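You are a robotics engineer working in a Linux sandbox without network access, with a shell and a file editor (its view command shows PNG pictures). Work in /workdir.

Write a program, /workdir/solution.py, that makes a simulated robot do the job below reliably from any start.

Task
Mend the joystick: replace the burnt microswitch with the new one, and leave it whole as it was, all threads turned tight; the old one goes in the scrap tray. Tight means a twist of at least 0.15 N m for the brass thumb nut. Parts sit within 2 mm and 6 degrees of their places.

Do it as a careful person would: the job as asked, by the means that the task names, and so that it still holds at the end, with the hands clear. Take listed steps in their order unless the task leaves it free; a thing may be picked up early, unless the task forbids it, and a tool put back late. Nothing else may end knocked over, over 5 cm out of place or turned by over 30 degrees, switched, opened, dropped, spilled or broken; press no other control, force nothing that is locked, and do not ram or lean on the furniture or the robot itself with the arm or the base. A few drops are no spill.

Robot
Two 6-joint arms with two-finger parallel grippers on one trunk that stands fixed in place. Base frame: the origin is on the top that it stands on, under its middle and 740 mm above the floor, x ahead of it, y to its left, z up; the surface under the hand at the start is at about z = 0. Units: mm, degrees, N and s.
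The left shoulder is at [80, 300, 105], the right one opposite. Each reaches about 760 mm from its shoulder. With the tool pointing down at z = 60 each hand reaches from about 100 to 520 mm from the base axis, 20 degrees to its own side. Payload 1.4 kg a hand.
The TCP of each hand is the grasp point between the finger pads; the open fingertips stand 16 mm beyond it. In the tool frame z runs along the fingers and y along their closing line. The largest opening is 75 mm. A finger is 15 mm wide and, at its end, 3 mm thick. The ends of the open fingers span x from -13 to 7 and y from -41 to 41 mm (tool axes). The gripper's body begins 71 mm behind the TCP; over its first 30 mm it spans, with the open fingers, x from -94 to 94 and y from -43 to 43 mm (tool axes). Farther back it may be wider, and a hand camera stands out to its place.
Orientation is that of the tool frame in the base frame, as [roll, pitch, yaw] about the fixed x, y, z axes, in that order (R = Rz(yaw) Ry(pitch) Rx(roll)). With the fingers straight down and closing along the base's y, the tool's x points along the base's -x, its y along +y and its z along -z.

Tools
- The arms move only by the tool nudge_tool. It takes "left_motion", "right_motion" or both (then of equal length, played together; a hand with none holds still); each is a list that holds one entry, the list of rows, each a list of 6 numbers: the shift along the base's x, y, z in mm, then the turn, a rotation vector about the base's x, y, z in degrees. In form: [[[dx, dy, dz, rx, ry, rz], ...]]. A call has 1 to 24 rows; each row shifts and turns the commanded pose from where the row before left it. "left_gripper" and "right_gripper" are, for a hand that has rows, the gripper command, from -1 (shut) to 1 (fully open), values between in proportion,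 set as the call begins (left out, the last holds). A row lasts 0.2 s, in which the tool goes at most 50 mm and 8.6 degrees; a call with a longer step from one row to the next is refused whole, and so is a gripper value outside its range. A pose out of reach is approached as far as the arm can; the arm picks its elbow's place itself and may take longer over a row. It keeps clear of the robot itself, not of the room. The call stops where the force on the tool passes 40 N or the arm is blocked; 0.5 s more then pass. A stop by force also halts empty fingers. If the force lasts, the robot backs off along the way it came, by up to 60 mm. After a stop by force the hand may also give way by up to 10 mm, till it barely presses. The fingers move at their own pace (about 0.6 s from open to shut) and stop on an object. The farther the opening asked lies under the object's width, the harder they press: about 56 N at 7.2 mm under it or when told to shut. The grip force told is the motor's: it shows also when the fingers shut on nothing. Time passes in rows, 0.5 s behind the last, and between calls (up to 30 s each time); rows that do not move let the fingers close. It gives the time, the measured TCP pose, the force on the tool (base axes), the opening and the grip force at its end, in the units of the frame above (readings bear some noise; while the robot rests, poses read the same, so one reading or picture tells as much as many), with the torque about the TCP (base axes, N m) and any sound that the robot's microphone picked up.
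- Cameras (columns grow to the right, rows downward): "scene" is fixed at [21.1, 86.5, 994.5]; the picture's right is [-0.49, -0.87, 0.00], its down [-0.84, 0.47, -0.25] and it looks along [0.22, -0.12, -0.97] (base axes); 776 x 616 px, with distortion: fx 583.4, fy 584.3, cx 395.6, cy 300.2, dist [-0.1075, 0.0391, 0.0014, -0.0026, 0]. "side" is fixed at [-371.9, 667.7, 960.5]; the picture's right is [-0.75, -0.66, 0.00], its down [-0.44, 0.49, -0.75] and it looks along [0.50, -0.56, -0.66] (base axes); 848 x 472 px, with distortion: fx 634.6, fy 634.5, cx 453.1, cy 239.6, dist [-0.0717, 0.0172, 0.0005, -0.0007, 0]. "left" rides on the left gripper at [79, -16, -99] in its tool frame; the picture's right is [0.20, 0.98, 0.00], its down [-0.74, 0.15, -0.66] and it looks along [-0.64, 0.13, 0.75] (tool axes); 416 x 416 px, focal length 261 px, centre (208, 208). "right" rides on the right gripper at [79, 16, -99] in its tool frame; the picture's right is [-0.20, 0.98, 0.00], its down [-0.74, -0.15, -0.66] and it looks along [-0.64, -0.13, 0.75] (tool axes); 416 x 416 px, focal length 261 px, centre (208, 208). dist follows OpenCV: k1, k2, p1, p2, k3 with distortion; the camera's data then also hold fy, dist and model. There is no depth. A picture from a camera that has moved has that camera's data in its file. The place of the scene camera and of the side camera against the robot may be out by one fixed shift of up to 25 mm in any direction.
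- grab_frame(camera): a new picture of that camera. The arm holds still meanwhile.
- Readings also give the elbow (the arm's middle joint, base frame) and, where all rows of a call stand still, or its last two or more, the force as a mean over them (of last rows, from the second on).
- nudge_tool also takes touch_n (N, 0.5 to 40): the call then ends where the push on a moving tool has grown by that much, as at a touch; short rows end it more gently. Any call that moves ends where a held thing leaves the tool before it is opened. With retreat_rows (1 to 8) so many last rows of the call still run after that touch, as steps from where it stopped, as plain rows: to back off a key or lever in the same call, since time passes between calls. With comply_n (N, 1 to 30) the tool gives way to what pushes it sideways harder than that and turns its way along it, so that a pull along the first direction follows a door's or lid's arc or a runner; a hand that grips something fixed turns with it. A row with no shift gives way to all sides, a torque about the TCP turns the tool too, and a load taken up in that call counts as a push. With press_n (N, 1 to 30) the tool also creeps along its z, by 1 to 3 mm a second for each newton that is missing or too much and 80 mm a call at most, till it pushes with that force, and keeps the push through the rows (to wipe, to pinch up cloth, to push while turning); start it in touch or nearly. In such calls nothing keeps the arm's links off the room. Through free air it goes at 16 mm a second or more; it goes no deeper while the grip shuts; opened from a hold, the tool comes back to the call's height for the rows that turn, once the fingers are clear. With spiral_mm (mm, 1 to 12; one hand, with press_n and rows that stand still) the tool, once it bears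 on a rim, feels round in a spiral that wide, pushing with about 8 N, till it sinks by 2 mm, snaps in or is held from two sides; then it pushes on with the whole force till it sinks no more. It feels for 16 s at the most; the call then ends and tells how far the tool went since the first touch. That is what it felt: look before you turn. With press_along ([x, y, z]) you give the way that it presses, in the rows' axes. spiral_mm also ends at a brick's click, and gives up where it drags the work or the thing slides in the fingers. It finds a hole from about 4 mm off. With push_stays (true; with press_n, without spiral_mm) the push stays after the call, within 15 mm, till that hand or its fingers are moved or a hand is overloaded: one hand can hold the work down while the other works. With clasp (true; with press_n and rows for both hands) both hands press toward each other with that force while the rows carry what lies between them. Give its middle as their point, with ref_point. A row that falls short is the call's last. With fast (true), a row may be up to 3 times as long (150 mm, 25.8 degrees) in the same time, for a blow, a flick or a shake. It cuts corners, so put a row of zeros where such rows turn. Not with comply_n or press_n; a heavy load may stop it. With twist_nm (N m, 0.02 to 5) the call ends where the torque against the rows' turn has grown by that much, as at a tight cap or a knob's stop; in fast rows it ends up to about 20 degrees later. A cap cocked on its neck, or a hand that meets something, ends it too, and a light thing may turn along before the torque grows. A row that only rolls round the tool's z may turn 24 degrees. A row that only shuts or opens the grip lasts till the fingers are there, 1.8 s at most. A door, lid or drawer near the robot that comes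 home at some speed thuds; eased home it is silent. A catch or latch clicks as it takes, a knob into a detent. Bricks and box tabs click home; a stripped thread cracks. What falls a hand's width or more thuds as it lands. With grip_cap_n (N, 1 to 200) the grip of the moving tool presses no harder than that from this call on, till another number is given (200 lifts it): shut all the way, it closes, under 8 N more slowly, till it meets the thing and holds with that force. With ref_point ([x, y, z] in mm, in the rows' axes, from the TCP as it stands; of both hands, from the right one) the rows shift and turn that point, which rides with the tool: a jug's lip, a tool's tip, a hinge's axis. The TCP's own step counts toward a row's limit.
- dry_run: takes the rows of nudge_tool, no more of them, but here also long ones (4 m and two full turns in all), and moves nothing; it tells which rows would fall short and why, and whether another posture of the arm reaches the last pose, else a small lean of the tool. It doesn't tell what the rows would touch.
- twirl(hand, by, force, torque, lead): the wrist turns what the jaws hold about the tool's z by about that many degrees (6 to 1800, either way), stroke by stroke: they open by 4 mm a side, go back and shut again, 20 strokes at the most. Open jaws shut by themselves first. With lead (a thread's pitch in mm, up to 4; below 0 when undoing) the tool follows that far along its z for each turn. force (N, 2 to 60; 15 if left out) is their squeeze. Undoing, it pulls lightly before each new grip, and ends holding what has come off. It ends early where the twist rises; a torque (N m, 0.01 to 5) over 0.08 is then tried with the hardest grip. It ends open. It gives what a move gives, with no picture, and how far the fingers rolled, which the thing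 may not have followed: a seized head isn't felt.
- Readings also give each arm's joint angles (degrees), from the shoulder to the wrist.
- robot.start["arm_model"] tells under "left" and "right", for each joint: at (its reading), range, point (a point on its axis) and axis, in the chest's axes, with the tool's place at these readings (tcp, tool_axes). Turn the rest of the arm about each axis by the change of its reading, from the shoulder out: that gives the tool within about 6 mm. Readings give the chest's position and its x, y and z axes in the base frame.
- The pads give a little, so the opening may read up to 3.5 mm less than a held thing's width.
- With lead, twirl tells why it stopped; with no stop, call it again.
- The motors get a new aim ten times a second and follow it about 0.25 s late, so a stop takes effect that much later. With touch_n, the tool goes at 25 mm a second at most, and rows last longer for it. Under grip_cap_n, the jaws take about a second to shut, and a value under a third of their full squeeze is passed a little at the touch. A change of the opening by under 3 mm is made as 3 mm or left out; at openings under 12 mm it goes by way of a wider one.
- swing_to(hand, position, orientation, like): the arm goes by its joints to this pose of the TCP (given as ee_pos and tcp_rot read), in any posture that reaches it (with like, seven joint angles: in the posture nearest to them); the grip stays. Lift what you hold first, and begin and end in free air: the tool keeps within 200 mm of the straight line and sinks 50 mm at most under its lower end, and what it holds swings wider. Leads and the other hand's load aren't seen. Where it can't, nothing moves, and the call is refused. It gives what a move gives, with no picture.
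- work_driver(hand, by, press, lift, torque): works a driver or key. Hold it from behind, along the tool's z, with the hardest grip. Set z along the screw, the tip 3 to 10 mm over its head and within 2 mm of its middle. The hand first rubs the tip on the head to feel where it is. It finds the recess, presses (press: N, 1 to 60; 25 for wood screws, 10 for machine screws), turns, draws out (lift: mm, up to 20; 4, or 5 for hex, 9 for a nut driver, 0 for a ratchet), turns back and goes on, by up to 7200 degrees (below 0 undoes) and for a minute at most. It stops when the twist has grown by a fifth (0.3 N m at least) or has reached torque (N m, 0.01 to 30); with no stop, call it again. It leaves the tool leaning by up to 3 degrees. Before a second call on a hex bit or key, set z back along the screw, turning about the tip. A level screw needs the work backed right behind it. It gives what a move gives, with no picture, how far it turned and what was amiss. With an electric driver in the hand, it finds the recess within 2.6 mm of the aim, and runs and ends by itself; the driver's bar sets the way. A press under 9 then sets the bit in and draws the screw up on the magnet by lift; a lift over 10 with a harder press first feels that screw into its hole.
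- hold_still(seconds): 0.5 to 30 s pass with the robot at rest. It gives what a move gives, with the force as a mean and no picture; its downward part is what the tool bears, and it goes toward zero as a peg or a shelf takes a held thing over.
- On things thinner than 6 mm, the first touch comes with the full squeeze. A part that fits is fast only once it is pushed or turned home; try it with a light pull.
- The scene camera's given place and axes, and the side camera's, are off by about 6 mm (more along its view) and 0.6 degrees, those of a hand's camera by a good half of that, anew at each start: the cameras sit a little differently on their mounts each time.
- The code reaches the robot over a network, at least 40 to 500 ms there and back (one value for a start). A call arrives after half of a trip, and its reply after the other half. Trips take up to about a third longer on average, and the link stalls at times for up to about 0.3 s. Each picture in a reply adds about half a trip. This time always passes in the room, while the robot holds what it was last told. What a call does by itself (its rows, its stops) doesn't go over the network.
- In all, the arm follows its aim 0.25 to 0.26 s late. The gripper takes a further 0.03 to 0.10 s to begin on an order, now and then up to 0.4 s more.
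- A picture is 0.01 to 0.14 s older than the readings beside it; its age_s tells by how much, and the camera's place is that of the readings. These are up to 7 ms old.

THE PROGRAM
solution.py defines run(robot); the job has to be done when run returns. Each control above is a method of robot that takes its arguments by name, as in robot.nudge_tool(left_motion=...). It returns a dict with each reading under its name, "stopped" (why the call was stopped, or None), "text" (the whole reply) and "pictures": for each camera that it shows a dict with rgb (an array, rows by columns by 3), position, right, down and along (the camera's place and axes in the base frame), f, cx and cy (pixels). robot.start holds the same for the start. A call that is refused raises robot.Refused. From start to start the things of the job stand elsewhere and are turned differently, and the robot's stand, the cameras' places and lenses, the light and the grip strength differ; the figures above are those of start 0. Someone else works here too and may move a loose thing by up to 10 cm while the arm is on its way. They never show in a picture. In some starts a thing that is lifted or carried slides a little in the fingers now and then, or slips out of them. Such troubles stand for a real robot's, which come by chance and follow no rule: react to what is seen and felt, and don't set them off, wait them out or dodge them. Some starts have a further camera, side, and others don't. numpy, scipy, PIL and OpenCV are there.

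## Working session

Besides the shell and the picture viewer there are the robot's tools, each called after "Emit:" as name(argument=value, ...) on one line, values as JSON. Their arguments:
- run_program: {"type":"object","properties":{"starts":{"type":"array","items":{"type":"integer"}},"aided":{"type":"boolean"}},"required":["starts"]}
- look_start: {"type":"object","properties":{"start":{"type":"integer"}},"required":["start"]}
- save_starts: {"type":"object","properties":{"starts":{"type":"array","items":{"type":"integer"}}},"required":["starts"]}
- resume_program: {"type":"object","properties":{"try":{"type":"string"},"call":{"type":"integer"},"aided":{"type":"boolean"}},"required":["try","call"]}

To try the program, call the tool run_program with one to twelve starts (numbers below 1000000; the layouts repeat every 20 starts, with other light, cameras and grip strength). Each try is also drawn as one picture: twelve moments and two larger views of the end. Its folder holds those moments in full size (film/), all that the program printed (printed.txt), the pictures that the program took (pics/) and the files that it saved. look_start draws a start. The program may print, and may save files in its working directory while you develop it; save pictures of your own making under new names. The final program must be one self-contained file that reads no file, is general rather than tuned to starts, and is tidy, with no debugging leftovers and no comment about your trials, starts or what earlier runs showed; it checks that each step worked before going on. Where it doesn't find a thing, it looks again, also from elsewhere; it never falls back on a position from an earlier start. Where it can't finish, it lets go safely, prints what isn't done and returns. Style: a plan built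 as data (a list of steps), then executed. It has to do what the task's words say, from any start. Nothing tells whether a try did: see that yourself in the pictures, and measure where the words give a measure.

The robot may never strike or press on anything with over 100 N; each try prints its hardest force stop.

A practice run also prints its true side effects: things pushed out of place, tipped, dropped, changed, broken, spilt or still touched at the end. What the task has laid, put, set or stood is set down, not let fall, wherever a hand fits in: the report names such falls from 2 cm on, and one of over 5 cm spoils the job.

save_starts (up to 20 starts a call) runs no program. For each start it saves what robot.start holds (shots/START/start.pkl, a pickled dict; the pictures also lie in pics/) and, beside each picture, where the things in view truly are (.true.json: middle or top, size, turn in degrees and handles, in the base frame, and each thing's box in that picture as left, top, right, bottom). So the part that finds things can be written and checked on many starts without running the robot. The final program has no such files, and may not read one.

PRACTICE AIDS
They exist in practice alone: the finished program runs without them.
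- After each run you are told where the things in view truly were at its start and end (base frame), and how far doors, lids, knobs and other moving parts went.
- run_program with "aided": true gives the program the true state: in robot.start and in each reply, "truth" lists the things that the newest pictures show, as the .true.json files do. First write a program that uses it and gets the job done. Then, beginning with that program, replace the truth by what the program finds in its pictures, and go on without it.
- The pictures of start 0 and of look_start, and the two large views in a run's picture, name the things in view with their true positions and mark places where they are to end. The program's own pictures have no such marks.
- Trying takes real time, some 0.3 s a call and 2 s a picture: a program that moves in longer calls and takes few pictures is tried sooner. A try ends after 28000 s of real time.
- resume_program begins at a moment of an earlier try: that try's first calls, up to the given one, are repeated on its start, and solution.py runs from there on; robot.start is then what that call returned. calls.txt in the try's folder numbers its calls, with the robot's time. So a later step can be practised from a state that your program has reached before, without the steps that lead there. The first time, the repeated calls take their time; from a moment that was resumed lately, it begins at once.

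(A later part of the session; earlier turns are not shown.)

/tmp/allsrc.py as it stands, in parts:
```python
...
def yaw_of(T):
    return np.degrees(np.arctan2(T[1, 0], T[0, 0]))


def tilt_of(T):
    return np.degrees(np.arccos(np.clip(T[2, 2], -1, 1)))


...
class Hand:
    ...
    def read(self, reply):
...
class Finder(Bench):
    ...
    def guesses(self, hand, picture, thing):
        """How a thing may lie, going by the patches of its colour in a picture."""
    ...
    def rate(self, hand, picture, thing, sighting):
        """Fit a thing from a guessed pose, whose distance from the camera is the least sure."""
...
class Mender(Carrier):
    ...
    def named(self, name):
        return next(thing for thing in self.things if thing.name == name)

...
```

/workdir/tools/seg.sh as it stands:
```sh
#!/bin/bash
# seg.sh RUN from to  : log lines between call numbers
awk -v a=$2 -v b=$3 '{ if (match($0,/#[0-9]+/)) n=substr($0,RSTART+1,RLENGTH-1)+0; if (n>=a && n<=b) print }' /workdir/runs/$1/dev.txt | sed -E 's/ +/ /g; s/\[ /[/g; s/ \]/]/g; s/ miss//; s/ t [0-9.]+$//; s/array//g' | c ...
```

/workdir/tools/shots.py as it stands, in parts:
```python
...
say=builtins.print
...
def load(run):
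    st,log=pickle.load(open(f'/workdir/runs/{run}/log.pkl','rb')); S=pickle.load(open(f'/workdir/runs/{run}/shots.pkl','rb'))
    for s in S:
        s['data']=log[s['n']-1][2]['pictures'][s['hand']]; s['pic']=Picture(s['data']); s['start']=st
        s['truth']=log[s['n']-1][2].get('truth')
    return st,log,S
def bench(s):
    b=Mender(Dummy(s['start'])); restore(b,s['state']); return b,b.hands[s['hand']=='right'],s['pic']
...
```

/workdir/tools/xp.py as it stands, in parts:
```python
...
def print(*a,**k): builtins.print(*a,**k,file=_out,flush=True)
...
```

```bash
cd /workdir; grep -c "out of reach" runs/021_start*/dev.txt | tr '\n' ' '; grep -h "out of reach" runs/021_start*/dev.txt | cut -c1-330 | shuf -n 6 --random-source=dev/a_geom.py; grep -n "stroke" runs/021_start108/dev.txt | awk -F'miss' '{split($2,a,/[\[ ]+/); if (a[2]^2+a[3]^2>16) print}' | cut -c1-150 | sed -n 4,10p;  grep "stroke" runs/021_start101/dev.txt | awk -F'miss' '{split($2,a,/[\[ ]+/); if (a[2]^2+a[3]^2>16) print}' | cut -c1-150
```

```text
runs/021_start101/dev.txt:0 runs/021_start108/dev.txt:2 runs/021_start112/dev.txt:1 runs/021_start200/dev.txt:0 runs/021_start202/dev.txt:2 runs/021_start203/dev.txt:0 runs/021_start211/dev.txt:0 runs/021_start213/dev.txt:0 runs/021_start219/dev.txt:0 runs/021_start304/dev.txt:0 runs/021_start400/dev.txt:0 runs/021_start414/dev.txt:4    #308 nudge_tool {'left_gripper': 0.8666666666666667} None ["left hand out of reach, approached as far as the arm can: row 1 (row 1: the arm can't take that pose from this posture; short by 0.0 mm and 3.0 degrees)"] 692.8
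   #185 nudge_tool {'right_gripper': 0.01333333333333342} None ['right hand out of reach, approached as far as the arm can: row 1 (row 1: the arm would meet the other arm; short by 7.0 mm and 0.0 degrees)'] 413.9
   #464 nudge_tool {} None ['left hand out of reach, approached as far as the arm can: row 3 (row 3: joint 4 at its end (1 is at the shoulder); short by 4.0 mm and 1.0 degrees)'] 967.6
   #245 nudge_tool {'left_gripper': 0.8666666666666667} None ["left hand out of reach, approached as far as the arm can: row 1 (row 1: the arm can't take that pose from this posture; short by 0.0 mm and 3.0 degrees)"] 547.7
   #392 nudge_tool {} None ['right hand out of reach, approached as far as the arm can: row 14 (row 14: joint 4 at its end (1 is at the shoulder); short by 38.0 mm and 3.0 degrees)'] 1100.4
   #369 nudge_tool {} None ['left hand out of reach, approached as far as the arm can: row 17 (row 17: joint 4 at its end (1 is at the shoulder); short by 11.0 mm and 1.0 degrees)'] 883.3
479:    stroke #349 -77 159 () {} miss [ 3.4   3.74  0.82  0.48 -0.46 -0.01] F [1.3 0.7 0.5] M -0.03 w 40.3 0.1 h 5.74 t 701.0
500:    stroke #369 159 -77 (3,) {'press': np.int64(0)} miss [  5.24 -10.83  -2.02  -3.18   0.1   20.04] F [ 0.4 -0.5  0.7] M 0.0 w 20.1 0.1 h 0.50 t 
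536:    stroke #398 58 -178 (3,) {'press': np.int64(0)} miss [ 7.03 -0.34 -2.1   0.3  -1.46  0.94] F [ 1.8  0.4 -1. ] M 0.04 w 23.2 23.8 h 3.78 t 830.
539:    stroke #401 58 -178 (3,) {'press': np.int64(0)} miss [16.34 -1.41  1.   -0.39 -3.64  1.21] F [ 3.6 -1.6  0. ] M 0.0 w 23.2 23.4 h 3.12 t 837.9
540:    stroke #402 -178 58 () {} miss [ 35.02 -14.92   8.49  -4.46  -7.81   2.15] F [ 6.5 -1.2  1.8] M -0.06 w 39.5 0.0 h 3.12 t 841.4
558:    stroke #418 59 -177 (3,) {'press': np.int64(0)} miss [16.54 -3.84 -0.87 -0.21 -2.18  1.29] F [ 4.9 -1.6 -0.1] M 0.03 w 23.2 18.3 h 2.47 t 871.
559:    stroke #419 -177 59 () {} miss [ 36.68 -23.08  11.66  -6.11  -7.43   1.94] F [ 6.2 -2.7  1.4] M -0.11 w 39.5 0.1 h 2.47 t 874.8
    stroke #392 184 -55 (3,) {'press': np.int64(0)} miss [-5.48  7.59  1.39  2.71  0.98  1.71] F [-0.5  1.6  0.7] M 0.14 w 22.9 15.2 h 0.00 t 798.9
```

```bash
cd /workdir; cp -r dev dev_v6; cat /tmp/ed1.py | head -20; bash tools/seg.sh 021_start219 138 175 190 | head -40
```

```text
import re
def sub(path,old,new,count=1):
    s=open(path).read(); assert s.count(old)>=1,(path,old[:60]); assert count!=1 or s.count(old)==1,(path,old[:60],s.count(old)); open(path,'w').write(s.replace(old,new))
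def between_(path,a,b,new):
    s=open(path).read(); i=s.index(a); j=s.index(b,i) if b else len(s); open(path,'w').write(s[:i]+new+s[j:])
 fit #138 sight joystick 0.71 141 [0.02 0.3 0.43 0.24 -0.15 -0.07]
 come_down #139 [-0.55 0.99 -1.62 -0.24 0.17 0.18] F [-0.4 0.7 1.2] w 70.0 0.1
 come_down #140 [0.42 0.22 -1.65 -0.39 0.04 0.24] F [-0.9 0. -0.3] w 70.0 0.0
 fit #141 sight joystick 0.68 144 [0.28 -0.08 0.1 0.08 0.03 0.01]
 come_down #142 [-0.51 -0.22 -0.47 0.07 0.08 0.03] F [-0.8 0.1 1.] w 70.0 0.0
 fit #143 sight joystick 0.68 144 [0.03 -0.05 -0.22 0.05 -0.07 0.03]
 jaws #144 52.5 55.2 16.1 [0.5 -0.2 0.]
DROP ('gate plate', 0) #145 [248.1, -54.7, 151.6]
Trouble: the gate plate slipped out of the fingers.
== park gate plate #148
 go #149 right [174. -154. 170.] 52 [-0.62 1.9 0.03 0.75 -0.19 0.48]
 spot #150 find right gate plate []
 go #151 right [210. -430. 190.] 40 [-0.95 -2.71 -0.78 -2.54 -1.62 -0.6]
 go #152 left [192. 52. 170.] -62 [-0.17 -0.13 -4.05 0.02 0.65 0.02]
 spot #153 find left gate plate []
 go #154 left [210. 430. 190.] -40 [-0.55 0.27 2.96 4.54 -4.37 1.14]
 go #155 right [132. -19. 170.] -18 [-0.52 3.32 0.35 0.66 0.17 -0.29]
 spot #156 find right gate plate []
 go #157 right [210. -430. 190.] 40 [-4.01 2.3 1.59 -3.09 -2.35 -0.87]
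 go #158 left [127. -74. 170.] 8 [1.64 -0.45 0.27 -5.07 -0.54 -0.52]
 spot #159 find left gate plate [('0.29', 279, 266, 10, 87, '0.45', 0, '')]
== close_look gate plate #159
 go #160 left [281. 265. 114.] -9 [-1.24 -0.43 -1.53 0.42 0.38 -0.15]
 spot #161 close_look left gate plate [('0.36', 282, 328, 0, 12, '0.56', 0, ''), ('0.20', 227, 297, 174, 164, '0.44', 0, 'A75')]
 go #162 left [283. 325. 104.] -63 [0.09 -0.34 0.75 -0.31 -0.2 -0.03]
 spot #163 close_look left gate plate [('0.26', 246, 404, 169, 52, '0.62', 0, 'A37')]
 go #165 left [247. 399. 279.] 88 [-0.77 -0.46 -0.12 9.36 -20.66 -2.76]
 spot #166 close_look left gate plate []
 go #167 left [210. 430. 190.] -40 [1.6 0.65 -1.53 4.17 -3.76 1.11]
 go #168 right [315. -161. 170.] -238 [1.96 -2. -1.27 0.05 0.29 -0.33]
 spot #169 find right gate plate [('0.29', 305, -171, 200, -126, '0.50', 180, 'A116')]
== close_look gate plate #169
 go #170 right [305. -178. 315.] 26 [-2. -0.54 0.61 9.92 -19.59 0.56]
 spot #171 close_look right gate plate []
 go #172 right [210. -430. 190.] 40 [3.31 0.43 0.45 -2.84 -2.24 -0.53]
 go #173 left [332. 34. 170.] -132 [1.04 2.62 3.63 -4.07 -4. 0.92]
 spot #174 find left gate plate []
 go #175 left [210. 430. 190.] -40 [0.8 0.45 -0.8 4.6 -4.07 1.24]
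```

```bash
cd /workdir; bash tools/seg.sh 021_start304 96 122 200 | head -40; cat tools/shots.py
```

```text
 spot #96 close_look right left nut [('0.63', 227, 43, 102, -90, '0.88', 90, 'A93'), ('0.66', 289, -26, 22, -134, '0.75', 90, '')]
 go #97 right [210. -430. 190.] 40 [0.51 -1.73 -1.54 -2.95 -2.72 -0.83]
 go #98 left [203. 26. 148.] -129 [-2.33 -1.31 -4.16 0.63 0.85 -0.12]
 spot #99 close_look left left nut []
 go #100 left [204. 77. 170.] -57 [-0.3 2.45 2.05 -0.16 -0.05 -0.51]
 spot #101 find left left nut [('0.51', 227, 56, 101, -96, '0.63', 90, 'A91'), ('0.39', 220, 127, 98, -179, '0.59', 90, 'A86'), ('0.21', 213, 106, 100, 87, '0.44', 90, 'A87')]
== close_look left nut #101
 go #102 left [224. 47. 172.] -57 [1.09 0.32 0.75 -0.41 -0.26 0.16]
 spot #103 close_look left left nut [('0.51', 223, 55, 104, 89, '0.67', -90, 'A94'), ('0.30', 223, 93, 101, -89, '0.51', 90, 'A93')]
FOUND left nut [212. 57. 106.] rest -90 tilt 5 []
RESULT left nut expected 90 [271. -26. 22.] found -90 [222. 57. 107.] False [('brass ', [283.0, -24.0, 22.0], 45.0, 90), ('brass ', [248.0, 45.0, 128.0], -90.0, 0)]
== turn_over left nut #103
== pick left nut #103 left
 go #104 left [206. 57. 152.] -1 [1.79 -0.28 0.23 -0.25 0.2 0.28]
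 fit #105 sight left nut 0.30 4 BAD
 fit #106 sight left nut 0.31 4 BAD
Trouble: the left nut is not where it was
== turn_over left nut #106
 go #107 left [154. 159. 170.] -56 [0.13 -2.5 1.8 -0.55 -0.37 0.1]
 spot #108 find left left nut [('0.31', 215, 72, 100, -139, '0.45', -90, 'A89')]
== close_look left nut #108
 go #109 left [229. 54. 172.] -56 [0.74 1.28 -3.27 0.36 0.39 -0.04]
 spot #110 close_look left left nut [('0.56', 224, 56, 102, 89, '0.67', -90, 'A94')]
FOUND left nut [213. 57. 105.] rest -90 tilt 5 []
== pick left nut #110 left
 go #111 left [207. 57. 151.] -1 [-1.02 2.33 -0.54 0.58 0.09 0.06]
 fit #112 sight left nut 0.30 4 BAD
 fit #113 sight left nut 0.25 4 BAD
Trouble: the left nut is not where it was
== turn_over left nut #113
 go #114 left [154. 159. 170.] -56 [1.66 -3.11 0.77 -0.3 -0.54 0.02]
 spot #115 find left left nut [('0.23', 219, 141, 102, 0, '0.47', 180, 'A178')]
== close_look left nut #115
 go #116 left [227. 133. 164.] -45 [0.18 0.58 -0.58 0.13 0.32 -0.35]
 spot #117 close_look left left nut [('0.38', 220, 148, 100, -179, '0.48', -90, 'A86'), ('0.43', 220, 68, 100, 0, '0.62', -90, 'A96'), ('0.25', 210, 119, 103, -95, '0.43', -90, 'A93')]
 go #118 left [215. 127. 173.] -115 [-0.12 1.01 0.37 0.15 -0.31 0.25]
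 spot #119 close_look left left nut [('0.38', 234, 141, 101, 44, '0.58', -90, 'A84'), ('0.28', 261, 145, 98, -177, '0.46', -90, 'A84')]
 go #120 left [238. 152. 174.] 18 [-0.81 1.33 -1.32 -0.04 0.15 -0.26]
 spot #121 close_look left left nut [('0.40', 227, 128, 99, 94, '0.55', -90, 'A93'), ('0.29', 219, 129, 85, 0, '0.46', 0, 'A1')]
FOUND left nut [217. 128. 98.] rest -90 tilt 4 []
import sys,os; _d='/tmp/mock/p%d'%os.getpid(); os.makedirs(_d,exist_ok=True); _cwd=os.getcwd(); os.chdir(_d); sys.path.insert(0,'/workdir/tools')
exec(open('/workdir/tools/xp.py').read()); _quiet=print
say=builtins.print
class Dummy:
    def __init__(s,st): s.start=st; s.log=[]
def load(run):
    st,log=pickle.load(open(f'/workdir/runs/{run}/log.pkl','rb')); S=pickle.load(open(f'/workdir/runs/{run}/shots.pkl','rb'))
    for s in S:
        s['data']=log[s['n']-1][2]['pictures'][s['hand']]; s['pic']=Picture(s['data']); s['start']=st
        s['truth']=log[s['n']-1][2].get('truth')
    return st,log,S
def bench(s):
    b=Mender(Dummy(s['start'])); restore(b,s['state']); return b,b.hands[s['hand']=='right'],s['pic']
def overlay(s,names,sc=3,size=None,fitted=True):
    b,h,pic=bench(s); outs=[]; c=None
    for n in names:
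        t=b.named(n); g=b.group(t)
        f=b.match(h,pic,g,(1.5,1.5,1.5,1,1,1.5) if fitted else np.full(6,1e-3)); outs.append(f.outline)
        if c is None: c=pic.project(apply(inv(h.camera()),t.heart()[:3,3]))
    return draw(pic,outs,sc,size and (c[0]-size[0]/2,c[1]-size[1]/2,*size),label=f"{s['tag'][-22:]} {s['n']}")
if __name__=='__main__':
    st,log,S=load(sys.argv[1]); sc=float(sys.argv[3]); box=eval(sys.argv[4])
    sel=[s for s in S if any(a==str(s['n']) or (not a.isdigit() and a in s['tag']) for a in sys.argv[5:])]
    mont([draw(s['pic'],[],sc,box,label=f"{s['tag'][-22:]} {s['n']}") for s in sel],int(sys.argv[2]))
```

```bash
cd /workdir; cat dev/c_vision.py; cat tools/fnd.py; OMP_NUM_THREADS=1 python tools/shots.py 021_start219 4 0.9 "(0,0,416,416)" 150 153 156 159 ; python - <<'E'
import pickle
st,log=pickle.load(open('/workdir/runs/021_start219/log.pkl','rb'))
for i in (144,145,146,147,148,150):
    print(i,[(t['name'][:6],t['centre'],t['yaw'],t['tilt']) for t in log[i-1][2].get('truth',[]) if 'gate' in t['name']])
E
grep -n "Trouble" runs/021_start219/dev.txt | head -20 | cut -c1-100
```

```text
# ---------------------------------------------------------------- fitting shapes to pictures

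def likeness(rgb, colour):
    """How well colours (1 is white) pass for the surface colours with these numbers, from 0 to 1."""
    rgb = np.maximum(rgb, 0).astype(np.float32)
    hsv = cv2.cvtColor(rgb.reshape(-1, 1, 3), cv2.COLOR_RGB2HSV).reshape(rgb.shape)
    hue, spread, s0, s1, v0, v1 = np.moveaxis(COLOUR_TABLE[colour], -1, 0)
    value = hsv[..., 2]
    saturation = hsv[..., 1] * value / (value + 0.05)
    off = (np.maximum(np.abs(wrap(hsv[..., 0] - hue)) - spread, 0) / 8) ** 2
    off = off + (np.maximum(np.maximum(s0 - saturation, saturation - s1), 0) / 0.08) ** 2
    off = off + (np.maximum(np.maximum(v0 - value, value - v1), 0) / (0.03 + 0.2 * value)) ** 2
    return np.exp(-0.5 * off)


class Picture:
    """A hand camera's picture. Shapes are given to it with their poses in the camera's frame."""

    def __init__(self, data):
        self.rgb = np.ascontiguousarray(data["rgb"] / 255.0, np.float32)
        self.f = data["f"]
        self.centre = np.array([data["cx"], data["cy"]]) - 0.5
        self.size = np.array(self.rgb.shape[1::-1])
        self.read_pose = np.eye(4)
        axes = np.array([data["right"], data["down"], data["along"]]).T
        self.read_pose[:3, :3] = Rotation.from_matrix(axes).as_matrix()
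        self.read_pose[:3, 3] = data["position"]

    def project(self, points):
        return points[..., :2] / np.maximum(points[..., 2:], 1.0) * self.f + self.centre

    def rays(self, pixels):
        return np.concatenate([(pixels - self.centre) / self.f, np.ones((*pixels.shape[:-1], 1))], axis=-1)

    def grid(self, step):
        return np.stack(np.meshgrid(*(np.arange(step / 2, n, step) for n in self.size)), axis=-1)

    def within(self, pixels, margin=2):
        return np.all((pixels >= margin) & (pixels <= self.size - 1 - margin), axis=-1)

    def sample(self, pixels):
        grid = pixels.reshape(len(pixels), -1, 2).astype(np.float32)
        colours = cv2.remap(self.rgb, grid[..., 0], grid[..., 1], cv2.INTER_LINEAR, borderMode=cv2.BORDER_REPLICATE)
        return colours.reshape(*pixels.shape[:-1], 3)

    def trace(self, pixels, bodies):
        """Depth, colour, face and body number of what the pixels should show."""
        rays = self.rays(pixels)
        depth = np.full(len(rays), np.inf)
        colour, face, body = np.zeros(len(rays), int), np.full(len(rays), -1), np.full(len(rays), -1)
        for k, (shape, T) in enumerate(bodies):
            d, c, f = shape.hit(inv(T)[:3, 3], rays @ T[:3, :3])
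            nearer = d < depth
            depth[nearer], colour[nearer], face[nearer], body[nearer] = d[nearer], c[nearer], f[nearer], k
        return depth, colour, face, body


class Outline:
    """The pieces of edge of some bodies that a picture should show, and the edges found near them."""

    def __init__(self, picture, bodies, others, reach, veils=()):
        mid, half, n1, n2 = (np.vstack([getattr(s, name) @ T[:3, :3].T for s, T in bodies])
                             for name in ("mid", "half", "n1", "n2"))
        mid += np.vstack([np.tile(T[:3, 3], (len(s.mid), 1)) for s, T in bodies])
        kind, inside = (np.concatenate([getattr(s, name) for s, _ in bodies]) for name in ("kind", "inside"))
        f1, f2 = -np.sum(n1 * unit(mid), axis=1), -np.sum(n2 * unit(mid), axis=1)
        facing = np.select([kind == SHARP, kind == SMOOTH], [np.maximum(f1, f2) > 0, f1 * f2 < 0], f1 > 0.1)
        at = picture.project(mid)
        span = picture.project(mid + half) - at
        keep = np.flatnonzero(facing & (mid[:, 2] > 15) & picture.within(at, 4) & (norm(span, axis=1) > 0.4))
        across = unit(span[keep]) @ [[0, 1], [-1, 0]]
        probes = np.vstack([at[keep], at[keep] - 1.5 * across, at[keep] + 1.5 * across])
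        depth, colour, face, body = (a.reshape(3, -1) for a in picture.trace(probes, [*bodies, *others]))
        z = mid[keep, 2]
        marked = kind[keep] == MARK
        seen = depth[0] > z - 1.0
        seen &= marked | (face[1] != face[2]) | (body[1] != body[2])
        seen &= np.all((body[1:] < len(bodies)) | (depth[1:] > z - 8), axis=0)
        for shift in ((0, 0), (4, 0), (-4, 0), (0, 4)) if veils else ():
            seen &= picture.trace(at[keep] + shift, veils)[0] > z
        inward = np.sum((picture.project(mid[keep] + n2[keep]) - at[keep]) * across, axis=1) > 0
        colour[1] = np.where(marked & ~inward, inside[keep], colour[1])
        colour[2] = np.where(marked & inward, inside[keep], colour[2])
        self.index = keep = keep[seen]
        self.points, self.at, self.span, self.across = mid[keep], at[keep], span[keep], across[seen]
        self.colours = colour[1:, seen]
        crease = (self.colours[0] == self.colours[1]) & (self.colours[0] != COLOUR["any"])
        self.weight = np.minimum(norm(self.span, axis=1) / 3.0, 1.0) * np.where(crease, 0.35, 1.0)
        self.picture = picture
        if len(keep):
            self.find_edges(reach)

    def find_edges(self, reach, most=6):
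        steps = np.arange(-reach - 3, reach + 3.01, 0.5)
        count = np.arange(len(self.at))[:, None]
        line = self.at[:, None] + steps[:, None] * self.across[:, None]
        band = line[:, :, None] + np.linspace(-0.8, 0.8, 5)[:, None] * self.span[:, None, None]
        profile = self.picture.sample(band).mean(axis=2)
        slope = norm(gaussian_filter1d(profile, 1.4, axis=1, order=1), axis=2) * 2
        slope *= self.picture.within(line, 1)
        before, after = profile[:, :-8], profile[:, 8:]
        left, middle, right = slope[:, 3:-5], slope[:, 4:-4], slope[:, 5:-3]
        strength = (middle / (0.012 + 0.07 * np.maximum(before.max(axis=2), after.max(axis=2)))) ** 3
        worth = strength / (1 + strength) * ((middle > left) & (middle >= right))
        worth *= 0.1 + 0.9 * likeness(before, self.colours[0][:, None])
        worth *= 0.1 + 0.9 * likeness(after, self.colours[1][:, None])
        place = steps[4:-4] + 0.25 * (left - right) / np.minimum(left - 2 * middle + right, -1e-9)
        best = np.argsort(-worth, axis=1)[:, :most + reach // 4]
        self.worth = worth[count, best]
        self.place = np.where(self.worth > 0, place[count, best], 0.0)

    def rates(self, frame):
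        """Pixels that each piece goes across itself for a shift or turn of the bodies in that frame's axes."""
        x, y, z = self.points.T
        u, v = self.across.T
        by_shift = self.picture.f * np.c_[u / z, v / z, -(u * x + v * y) / z ** 2]
        by_turn = np.radians(np.cross(self.points - frame[:3, 3], by_shift))
        return np.c_[by_shift @ frame[:3, :3], by_turn @ frame[:3, :3]]

    def match(self, offsets, blur):
        """Score of the pieces at these offsets, with the edge that each is drawn to and how firmly."""
        near = self.worth * np.exp(-0.5 * ((self.place - offsets[..., None]) / blur) ** 2)
        total = near.sum(axis=-1)
        aim = (near * self.place).sum(axis=-1) / (total + 1e-12)
        score = np.log1p(np.minimum(total, 1.0) / 0.08) @ self.weight
        return score, aim, self.weight * total / (total + 0.08)


@dataclass
class Fit:
    """Where a frame lies in the camera's frame, and how much of the outline was found there."""
    T: np.ndarray
    share: float = 0.0
    amount: float = 0.0
    step: np.ndarray = None        # from the guess, in its own axes
    sureness: np.ndarray = None    # inverse covariance of what the picture tells about that step
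    told: np.ndarray = None        # the sureness times the step that the picture alone tells
    outline: Outline = None

    @property
    def good(self):
        return self.share > 0.42 and self.amount > 4


def fit(picture, parts, guess, doubt, others=(), veils=(), evidence=0.35):
    """Fit parts (shapes with poses in a frame) to a picture.

    guess is the frame's pose in the camera's frame; doubt is the covariance of its shift and turn in its own axes.
    """
    spread = np.linalg.cholesky(doubt + 1e-8 * np.eye(6))
    state, outline = np.zeros(6), None
    random = np.random.default_rng(0)
    for stage in range(4):
        T = guess @ pose(*np.split(spread @ state, 2))
        bodies = [(shape, T @ place) for shape, place in parts]
        outline = Outline(picture, bodies, others, 3, veils)
        if len(outline.at) < 6:
            return Fit(guess)
        rates = outline.rates(T) @ spread
        sway = np.sqrt(np.mean(np.sum(rates ** 2, axis=1)))
        starts, blurs = state[None], (0.9, 0.7, 0.6, 0.6)
        if stage == 0 or (stage == 1 and sway > 4):
            scale = 1.0 if stage == 0 else 2.5 / sway
            outline.find_edges(int(np.clip(3.5 * sway * scale + 2, 4, 48)))
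            starts, blur = seek(outline, rates, state, scale, sway * scale, random, evidence)
            blurs = np.geomspace(blur, 0.8, 8)
        for blur in blurs:
            _, aim, grip = outline.match((starts - state) @ rates.T, blur)
            pull = rates.T * grip[:, None] * evidence / blur ** 2
            starts = np.linalg.solve(pull @ rates + np.eye(6), pull @ (aim + rates @ state)[..., None])[..., 0]
        score, _, grip = outline.match((starts - state) @ rates.T, blurs[-1])
        best = np.argmax(evidence * score - 0.5 * np.sum(starts ** 2, axis=1))
        state, grip = starts[best], grip[best]
    rates = outline.rates(T)
    sureness = rates.T * grip @ rates * evidence / 0.6 ** 2
    step = spread @ state
    told = np.linalg.solve(spread.T, state) + sureness @ step
    return Fit(guess @ pose(*np.split(step, 2)), grip.sum() / outline.weight.sum(), grip.sum(), step, sureness, told, outline)


def seek(outline, rates, state, scale, sway, random, evidence):
    """The most promising of many trial states."""
    blur = float(np.clip(sway / 4, 1.0, 3.0))
    steps = np.arange(-52, 52.01, 0.5)
    near = outline.worth[:, None] * np.exp(-0.5 * ((outline.place[:, None] - steps[:, None]) / blur) ** 2)
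    table = np.log1p(np.minimum(near.sum(axis=2), 1.0) / 0.08) * outline.weight[:, None]
    trials = state + scale * random.normal(size=(int(np.clip(400 * sway, 200, 4000)), 6)) * 1.2
    trials[0] = state
    cells = np.clip(np.rint(((trials - state) @ rates.T + 52) * 2).astype(int), 0, len(steps) - 1)
    score = evidence * table[np.arange(len(table)), cells].sum(axis=1) - 0.5 * np.sum(trials ** 2, axis=1)
    return trials[np.r_[0, np.argsort(-score)[:24]]], blur


def paint(picture, bodies, others):
    """How well the pixels that the bodies should cover have their colours: for each colour (share, pixels)."""
    corners = picture.project(np.vstack([apply(T, np.vstack(shape.corners)) for shape, T in bodies]))
    low, high = (np.clip(end, 0, picture.size - 1) for end in (corners.min(axis=0), corners.max(axis=0)))
    step = max(0.7, norm(high - low) / 120)
    pixels = np.stack(np.meshgrid(*(np.arange(a, b + 0.1, step) for a, b in zip(low, high))), axis=-1).reshape(-1, 2)
    _, colour, _, body = picture.trace(pixels, [*bodies, *others])
    like, own = likeness(picture.sample(pixels), colour), (body >= 0) & (body < len(bodies))
    return {name: (like[own & (colour == k)].mean(), np.sum(own & (colour == k)) * step ** 2)
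            for name, k in COLOUR.items() if name != "any" and np.any(own & (colour == k))}


def stands_out(picture, body, others):
    """The share of a body's pixels whose colours hardly occur on the open ground round it."""
    corners = picture.project(apply(body[1], np.vstack(body[0].corners)))
    middle = corners.mean(axis=0)
    offsets = np.random.default_rng(0).uniform(-1, 1, (1500, 2)) * norm(corners - middle, axis=1).max() * 1.8
    offsets = offsets[picture.within(middle + offsets)]
    hit, near = picture.trace(middle + offsets, [body, *others])[3], picture.trace(middle + 0.75 * offsets, [body])[3]
    own, ground = offsets[hit == 0], offsets[(hit < 0) & (near < 0)]
    if min(len(own), len(ground)) < 10:
        return 0.5
    own, ground = (np.sqrt(picture.sample(middle + pixels)) for pixels in (own, ground))
    return np.mean(np.mean(norm(own[:, None] - ground, axis=2) < 0.07, axis=1) < 0.02)


def paint_share(painted):
    """One figure for all colours, in which small patches count as much as large ones."""
    shares, weights = np.array([(share, min(area / 20, 1)) for share, area in painted.values()] + [(0, 0.01)]).T
    return shares @ weights / weights.sum()


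# offline: spot() on recorded search pictures against the truth. usage: fnd.py RUN_startS [name-part] [call numbers]
import sys; _a=sys.argv[:]; __name__='x'
exec(open('/workdir/tools/shots.py').read())
KEY={'new switch':'microswitch','burnt switch':'burnt','left nut':'brass','right nut':'brass','dust guard':'dust','gate plate':'gate','link board':'link','scrap tray':'scrap','joystick':'joystick'}
st,log,S=load(_a[1]); nums=[int(a) for a in _a[3:]]
for s in S:
    if not any(k in s['tag'] for k in('find','close_look','survey')) or (nums and s['n'] not in nums): continue
    b,h,pic=bench(s)
    if b.board.place is None or b.beyond.place is None: continue
    for t in b.things:
        if not t.lost or t.name not in KEY or (len(_a)>2 and _a[2] not in t.name): continue
        t0=time.time(); r=b.spot(h,pic,t)
        tr=[(np.round(x['centre']).astype(int).tolist(),round(x.get('yaw',0)),x.get('tilt')) for x in s['truth'] or [] if KEY[t.name] in x['name'] and 'centre' in x and (t.name!='new switch' or (x['centre'][2]<80 and 'burnt' not in x['name']))]
        say(s['n'],s['tag'][-10:],t.name,'%.1fs'%(time.time()-t0),tr,'|',*['%.2f%s r%d%s y%d n%d o%.2f'%(x.agrees,x.T[:3,3].round().astype(int).tolist(),x.rest,'A%d'%tilt_of(x.T) if x.aslant else '',yaw_of(x.T),x.found.amount,getattr(x,'out',0)) for x in r[:3]])
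144 [('gate p', [247.0, -60.0, 109.0], -90.0, 0)]
145 [('gate p', [248.0, -59.0, 133.0], -90.0, 0)]
146 [('gate p', [248.0, -59.0, 109.0], -90.0, 0)]
147 [('gate p', [248.0, -59.0, 109.0], -90.0, 0)]
148 [('gate p', [248.0, -59.0, 109.0], -90.0, 0)]
150 [('gate p', [248.0, -59.0, 109.0], -90.0, 0)]
160:Trouble: the dust guard slipped out of the fingers.
180:Trouble: the gate plate slipped out of the fingers.
229:Trouble: no clear way for the right arm.
232:Trouble: no clear way for the right arm.
235:Trouble: no clear way for the right arm.
238:Trouble: no clear way for the right arm.
242:Trouble: no clear way for the right arm.
243:Trouble: no clear way for the right arm.
244:Trouble: no clear way for the right arm.
245:Trouble: no clear way for the right arm.
246:Trouble: no clear way for the right arm.
```

View /workdir/out/m.png

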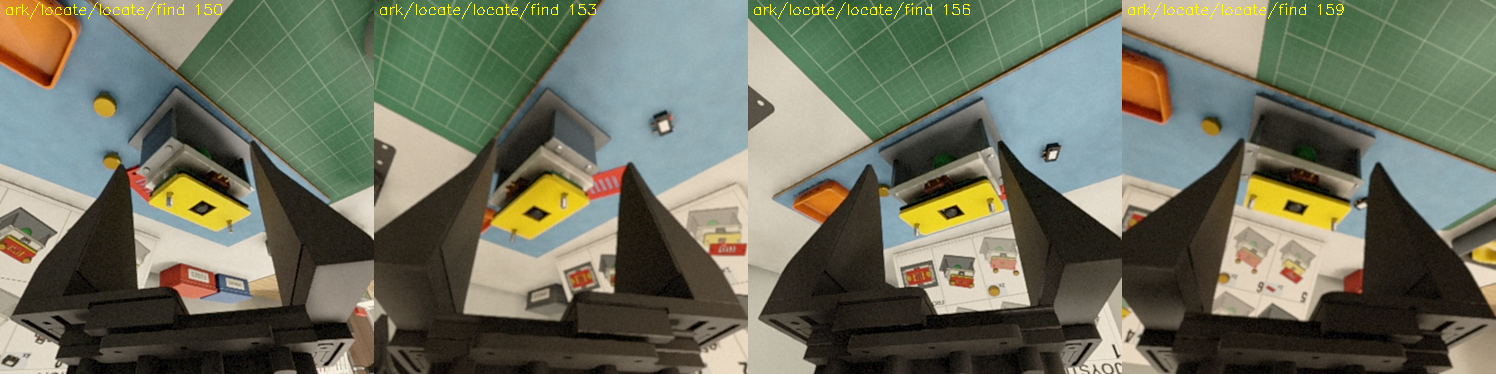

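```bash
cd /workdir; cat > /tmp/b1.py <<'E'
__name__='x'
exec(open('/workdir/tools/shots.py').read())
st,log,S=load('021_start219')
for s in S:
    if s['n'] in (150,153,156,159):
        b,h,pic=bench(s); t=b.named('gate plate')
        say(s['n'],b.joystick.lost,b.joystick.place[:3,3])
        for g in b.guesses(h,pic,t):
            b.rate(h,pic,t,g); say('   ',g.rest,g.guess[:3,3].round(),round(yaw_of(g.guess)),round(tilt_of(g.guess)),'->',g.T[:3,3].round(),'%.2f %.2f %d'%(g.agrees,g.found.share,g.found.amount),getattr(g,'out',None))
E
OMP_NUM_THREADS=1 python /tmp/b1.py; sed -n 222,230p runs/021_start219/dev.txt | cut -c1-170; grep -n "COLOUR_TABLE\|^COLOURS" -A12 dev/b_shape.py | head -30
```

```text
150 False [248.15 -59.93  10.15]
    0 [ 201. -181.  201.] 77 25 -> [ 201. -181.  201.] 0.00 0.35 19 None
    180 [ 201. -177.  209.] 77 155 -> [ 201. -177.  209.] 0.00 0.27 18 None
    0 [ 199. -182.  202.] 152 48 -> [ 199. -182.  202.] 0.00 0.19 8 None
    180 [ 203. -177.  208.] 152 132 -> [ 203. -177.  208.] 0.00 0.19 8 None
153 False [248.15 -59.93  10.15]
    0 [164.  89. 229.] 113 84 -> [164.  89. 229.] 0.00 0.27 14 None
    180 [167.  80. 230.] 113 96 -> [167.  80. 230.] 0.00 0.27 12 None
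    0 [168.  83. 226.] -51 41 -> [168.  83. 226.] 0.00 0.32 7 None
    180 [163.  86. 232.] -51 139 -> [163.  86. 232.] 0.00 0.27 11 None
    0 [501.  74.   0.] 84 0 -> [501.  74.   0.] 0.00 0.17 2 None
    180 [501.  74.   9.] 84 180 -> [501.  74.   9.] 0.00 0.03 0 None
    0 [539.  57.   0.] 72 0 -> [539.  57.   0.] 0.00 0.09 1 None
    180 [539.  57.   9.] 72 180 -> [539.  57.   9.] 0.00 0.19 2 None
156 False [248.15 -59.93  10.15]
    0 [123. -19. 211.] 1 40 -> [123. -19. 211.] 0.00 0.33 15 None
    180 [119. -23. 218.] 1 140 -> [119. -23. 218.] 0.00 0.33 13 None
    0 [120. -17. 213.] 58 68 -> [120. -17. 213.] 0.00 0.17 12 None
    180 [122. -25. 216.] 58 112 -> [122. -25. 216.] 0.00 0.16 10 None
159 False [248.15 -59.93  10.15]
    0 [ 103. -107.  220.] 123 72 -> [ 103. -107.  220.] 0.00 0.34 16 None
    180 [ 111. -104.  223.] 123 108 -> [ 111. -104.  223.] 0.00 0.30 19 None
    0 [ 107. -108.  218.] 32 33 -> [ 107. -108.  218.] 0.00 0.16 7 None
    180 [ 106. -103.  225.] 32 147 -> [ 106. -103.  225.] 0.00 0.14 8 None
    0 [326. 269.   0.] 84 0 -> [326. 269.   0.] 0.00 0.39 6 None
    0 [314. 254.  10.] 84 0 -> [314. 254.  10.] 0.00 0.32 11 None
    180 [326. 269.   9.] 84 180 -> [326. 269.   9.] 0.00 0.36 5 None
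    180 [314. 254.  19.] 84 180 -> [314. 254.  19.] 0.00 0.31 10 None
    0 [284. 273.   0.] 84 0 -> [284. 273.   0.] 0.00 0.41 7 None
    0 [274. 258.  10.] 84 0 -> [279. 266.  10.] 0.29 0.45 11 0.8909090909090909
    180 [284. 273.   9.] 84 180 -> [284. 273.   9.] 0.00 0.38 6 None
    180 [274. 258.  19.] 84 180 -> [274. 258.  19.] 0.00 0.39 14 None
    go #186 right [ 210. -430.  190.] 40 miss [ 1.91  1.42  0.5  -2.44 -2.14 -1.16] t 457.1
    go #187 left [230. 110. 200.] -90 miss [ 0.43  1.58 -1.27 -0.33 -0.21  0.09] t 460.3
    spot #188 find left gate plate []
    go #189 left [210. 430. 190.] -40 miss [ 2.78  0.76  1.12  4.5  -4.17  1.42] t 464.9
    go #190 right [ 200. -230.  200.] -50 miss [ 0.47 -2.01 -0.23  5.88 -9.05  2.45] t 471.4
    spot #191 find right gate plate [('0.25', 203, -230, 275, 143, '0.45', 180, 'A114')]
== close_look gate plate #191
Trouble: no clear way for the right arm.
    recover #192 miss [ 0.14 -1.35  1.39  2.01 -3.33  0.76] F [-0.6  0.3 -1.1] w 75.2 0.0 t 477.3
4:COLOURS = {
5-    "any": (0, 1e4, -1, 2, -1, 9),
6-    "grey": (0, 1e4, -1, 0.35, 0.06, 9),
7-    "white": (0, 1e4, -1, 0.30, 0.30, 9),
8-    "black": (0, 1e4, -1, 0.30, -1, 0.35),
9-    "red": (3, 12, 0.25, 2, 0.05, 9),
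10-    "yellow": (50, 12, 0.30, 2, 0.10, 9),
11-    "brass": (44, 18, 0.15, 2, 0.10, 9),
12-    "green": (145, 28, 0.22, 2, 0.03, 9),
13-    "blue": (205, 15, 0.20, 2, 0.10, 9),
14-    "orange": (24, 10, 0.50, 2, 0.15, 9),
15-    "brown": (17, 14, 0.40, 2, -1, 0.50),
16-}
--
18:COLOUR_TABLE = np.array(list(COLOURS.values()), float)
19-SHARP, SMOOTH, MARK = range(3)
20-PLANES = 18
21-UP = np.array([0.0, 0.0, 1.0])
22-
23-
24-def rectangle(sx, sy, r=0.0, at=(0, 0), n=3):
25-    """Outline of a rectangle with rounded corners, anticlockwise."""
26-    points = []
27-    for k, (i, j) in enumerate(((1, 1), (-1, 1), (-1, -1), (1, -1))):
28-        for a in np.radians(90 * k + np.linspace(0, 90, n + 1 if r else 1)):
29-            points.append((i * (sx / 2 - r) + r * np.cos(a), j * (sy / 2 - r) + r * np.sin(a)))
30-    return np.array(points) + at
```

```bash
cd /workdir; for s in 400 414; do grep -n "RESULT\|Trouble\|== turn_over\|FOUND" runs/021_start$s/dev.txt | sed -E 's/ +/ /g' | cut -c1-190; done; sed -n 38,128p dev/b_shape.py | grep -n "def distance" -A16
```

```text
33:FOUND new switch [194. 150. 18.] rest 0 tilt 0 [('micros', [195.0, 153.0, 15.0], 58.0, 0)]
349:== turn_over link board #269
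361:Trouble: the link board slipped out of the fingers
362:== turn_over link board #278
368:FOUND link board [270. 294. 16.] rest 0 tilt 0 [('link b', [271.0, 289.0, 12.0], -34.0, 10)]
416:FOUND link board [285. 222. 11.] rest 180 tilt 0 [('link b', [285.0, 221.0, 13.0], 46.0, 180)]
417:RESULT link board expected 180 [275. 215. 17.] found 180 [285. 222. 17.] False [('link b', [285.0, 221.0, 13.0], 46.0, 180)]
418:== turn_over link board #319
453:FOUND link board [248. 231. 16.] rest 0 tilt 0 [('link b', [249.0, 229.0, 13.0], 43.0, 0)]
454:RESULT link board expected 0 [274. 220. 10.] found 0 [248. 231. 10.] False [('link b', [249.0, 229.0, 13.0], 43.0, 0)]
455:== turn_over dust guard #341
474:Trouble: the dust guard slipped out of the fingers
475:== turn_over dust guard #351
490:FOUND dust guard [324. -39. 25.] rest 0 tilt 4 [('dust g', [326.0, -39.0, 22.0], -160.0, 4)]
511:Trouble: the dust guard slipped out of the fingers
512:== turn_over dust guard #370
520:FOUND dust guard [361. -82. 17.] rest 0 tilt 0 [('dust g', [363.0, -82.0, 14.0], -142.0, 0)]
550:Trouble: the dust guard slipped out of the fingers
564:FOUND dust guard [ 329. -151. 11.] rest 180 tilt 0 [('dust g', [330.0, -150.0, 14.0], -111.0, 180)]
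565:RESULT dust guard expected 0 [ 387. -114. 10.] found 180 [ 329. -151. 18.] False [('dust g', [330.0, -150.0, 14.0], -111.0, 180)]
566:== turn_over dust guard #397
594:Trouble: the fingers missed the dust guard
595:== turn_over dust guard #412
606:FOUND dust guard [ 329. -151. 11.] rest 180 tilt 0 [('dust g', [330.0, -150.0, 14.0], -111.0, 180)]
634:Trouble: the fingers missed the dust guard
635:== turn_over dust guard #433
646:FOUND dust guard [ 329. -152. 11.] rest 180 tilt 0 [('dust g', [330.0, -150.0, 14.0], -111.0, 180)]
674:Trouble: the fingers missed the dust guard
685:FOUND dust guard [ 329. -151. 11.] rest 180 tilt 0 [('dust g', [330.0, -150.0, 14.0], -111.0, 180)]
686:RESULT dust guard expected 180 [ 328. -151. 18.] found 180 [ 329. -151. 18.] False [('dust g', [330.0, -150.0, 14.0], -111.0, 180)]
687:== turn_over gate plate #460
733:FOUND gate plate [348. 79. 11.] rest 180 tilt 0 [('gate p', [350.0, 79.0, 15.0], -90.0, 180)]
734:RESULT gate plate expected 180 [347. 93. 19.] found 180 [348. 79. 19.] False [('gate p', [350.0, 79.0, 15.0], -90.0, 180)]
735:== turn_over gate plate #484
762:Trouble: the gate plate slipped out of the fingers
763:== turn_over gate plate #499
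771:FOUND gate plate [380. 132. 11.] rest 180 tilt 0 [('gate p', [381.0, 131.0, 15.0], -173.0, 180)]
792:Trouble: the gate plate slipped out of the fingers
793:== turn_over gate plate #514
801:FOUND gate plate [368. 125. 11.] rest 180 tilt 0 [('gate p', [369.0, 124.0, 15.0], 161.0, 180)]
859:Trouble: the fingers missed the gate plate
867:FOUND gate plate [362. 111. 11.] rest 180 tilt 0 [('gate p', [363.0, 110.0, 15.0], 89.0, 180)]
868:RESULT gate plate expected 180 [359. 111. 19.] found 180 [362. 111. 19.] False [('gate p', [363.0, 110.0, 15.0], 89.0, 180)]
311:== turn_over link board #232
312:Trouble: no hand can take the link board to its place
313:== turn_over link board #232
314:Trouble: no hand can take the link board to its place
315:== turn_over link board #232
316:Trouble: no hand can take the link board to its place
317:RESULT link board expected 0 [386. 226. 10.] found 0 [386. 226. 10.] False [('link b', [385.0, 222.0, 13.0], -45.0, 0)]
318:== turn_over link board #232
319:Trouble: no hand can take the link board to its place
320:== turn_over link board #232
321:Trouble: no hand can take the link board to its place
322:== turn_over link board #232
323:Trouble: no hand can take the link board to its place
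324:RESULT link board expected 0 [386. 226. 10.] found 0 [386. 226. 10.] False [('link b', [385.0, 222.0, 13.0], -45.0, 0)]
325:== turn_over dust guard #232
341:Trouble: the fingers missed the dust guard
342:== turn_over dust guard #246
348:FOUND dust guard [363. 64. 17.] rest 0 tilt 0 [('dust g', [360.0, 61.0, 14.0], -90.0, 0)]
368:Trouble: the dust guard slipped out of the fingers
369:== turn_over dust guard #267
375:FOUND dust guard [397. 80. 11.] rest 180 tilt 0 [('dust g', [396.0, 78.0, 14.0], -72.0, 180)]
402:FOUND dust guard [354. 56. 11.] rest 180 tilt 0 [('dust g', [352.0, 54.0, 14.0], 91.0, 180)]
403:RESULT dust guard expected 180 [352. 62. 18.] found 180 [354. 56. 18.] False [('dust g', [352.0, 54.0, 14.0], 91.0, 180)]
404:== turn_over dust guard #295
420:Trouble: the fingers missed the dust guard
421:== turn_over dust guard #309
427:FOUND dust guard [356. 56. 11.] rest 180 tilt 0 [('dust g', [352.0, 54.0, 14.0], 91.0, 180)]
442:Trouble: the fingers missed the dust guard
443:== turn_over dust guard #328
449:FOUND dust guard [354. 57. 11.] rest 180 tilt 0 [('dust g', [353.0, 54.0, 14.0], 91.0, 180)]
465:Trouble: the fingers missed the dust guard
471:FOUND dust guard [354. 56. 11.] rest 180 tilt 0 [('dust g', [353.0, 53.0, 14.0], 91.0, 180)]
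472:RESULT dust guard expected 180 [353. 55. 18.] found 180 [354. 56. 18.] False [('dust g', [353.0, 53.0, 14.0], 91.0, 180)]
473:== turn_over gate plate #352
556:FOUND gate plate [289. 310. 11.] rest 180 tilt 0 [('gate p', [288.0, 307.0, 15.0], -133.0, 180)]
557:RESULT gate plate expected 180 [290. 316. 19.] found 180 [289. 310. 19.] False [('gate p', [288.0, 307.0, 15.0], -133.0, 180)]
558:== turn_over gate plate #412
599:FOUND gate plate [295. 311. 18.] rest 0 tilt 0 [('gate p', [295.0, 307.0, 15.0], -134.0, 0)]
600:RESULT gate plate expected 0 [292. 314. 10.] found 0 [295. 311. 10.] False [('gate p', [295.0, 307.0, 15.0], -134.0, 0)]
65:    def distance(self, points):
66-        """No point is nearer to it than this."""
67-        rough = norm(points[:, None] - self.balls[:, :3], axis=2).min(axis=0) - self.balls[:, 3]
68-        planes = self.planes[rough < 30]
69-        if not len(planes):
70-            return 30.0
71-        return (planes[..., :3] @ points.T - planes[..., 3:]).max(axis=1).min()
72-
73-    def hit(self, origin, rays):
74-        """Depth, colour and face number of what each ray meets first."""
75-        depth, colour = np.full(len(rays), np.inf), np.zeros(len(rays), int)
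76-        face = np.full(len(rays), -1)
77-        to_ball = self.balls[:, :3] - origin
78-        near = np.sum(to_ball ** 2, axis=1) - (unit(rays) @ to_ball.T) ** 2 <= self.balls[:, 3] ** 2
79-        for k in np.flatnonzero(near.any(axis=0)):
80-            i = np.flatnonzero(near[:, k])
81-            speed = rays[i] @ self.planes[k, :, :3].T
```

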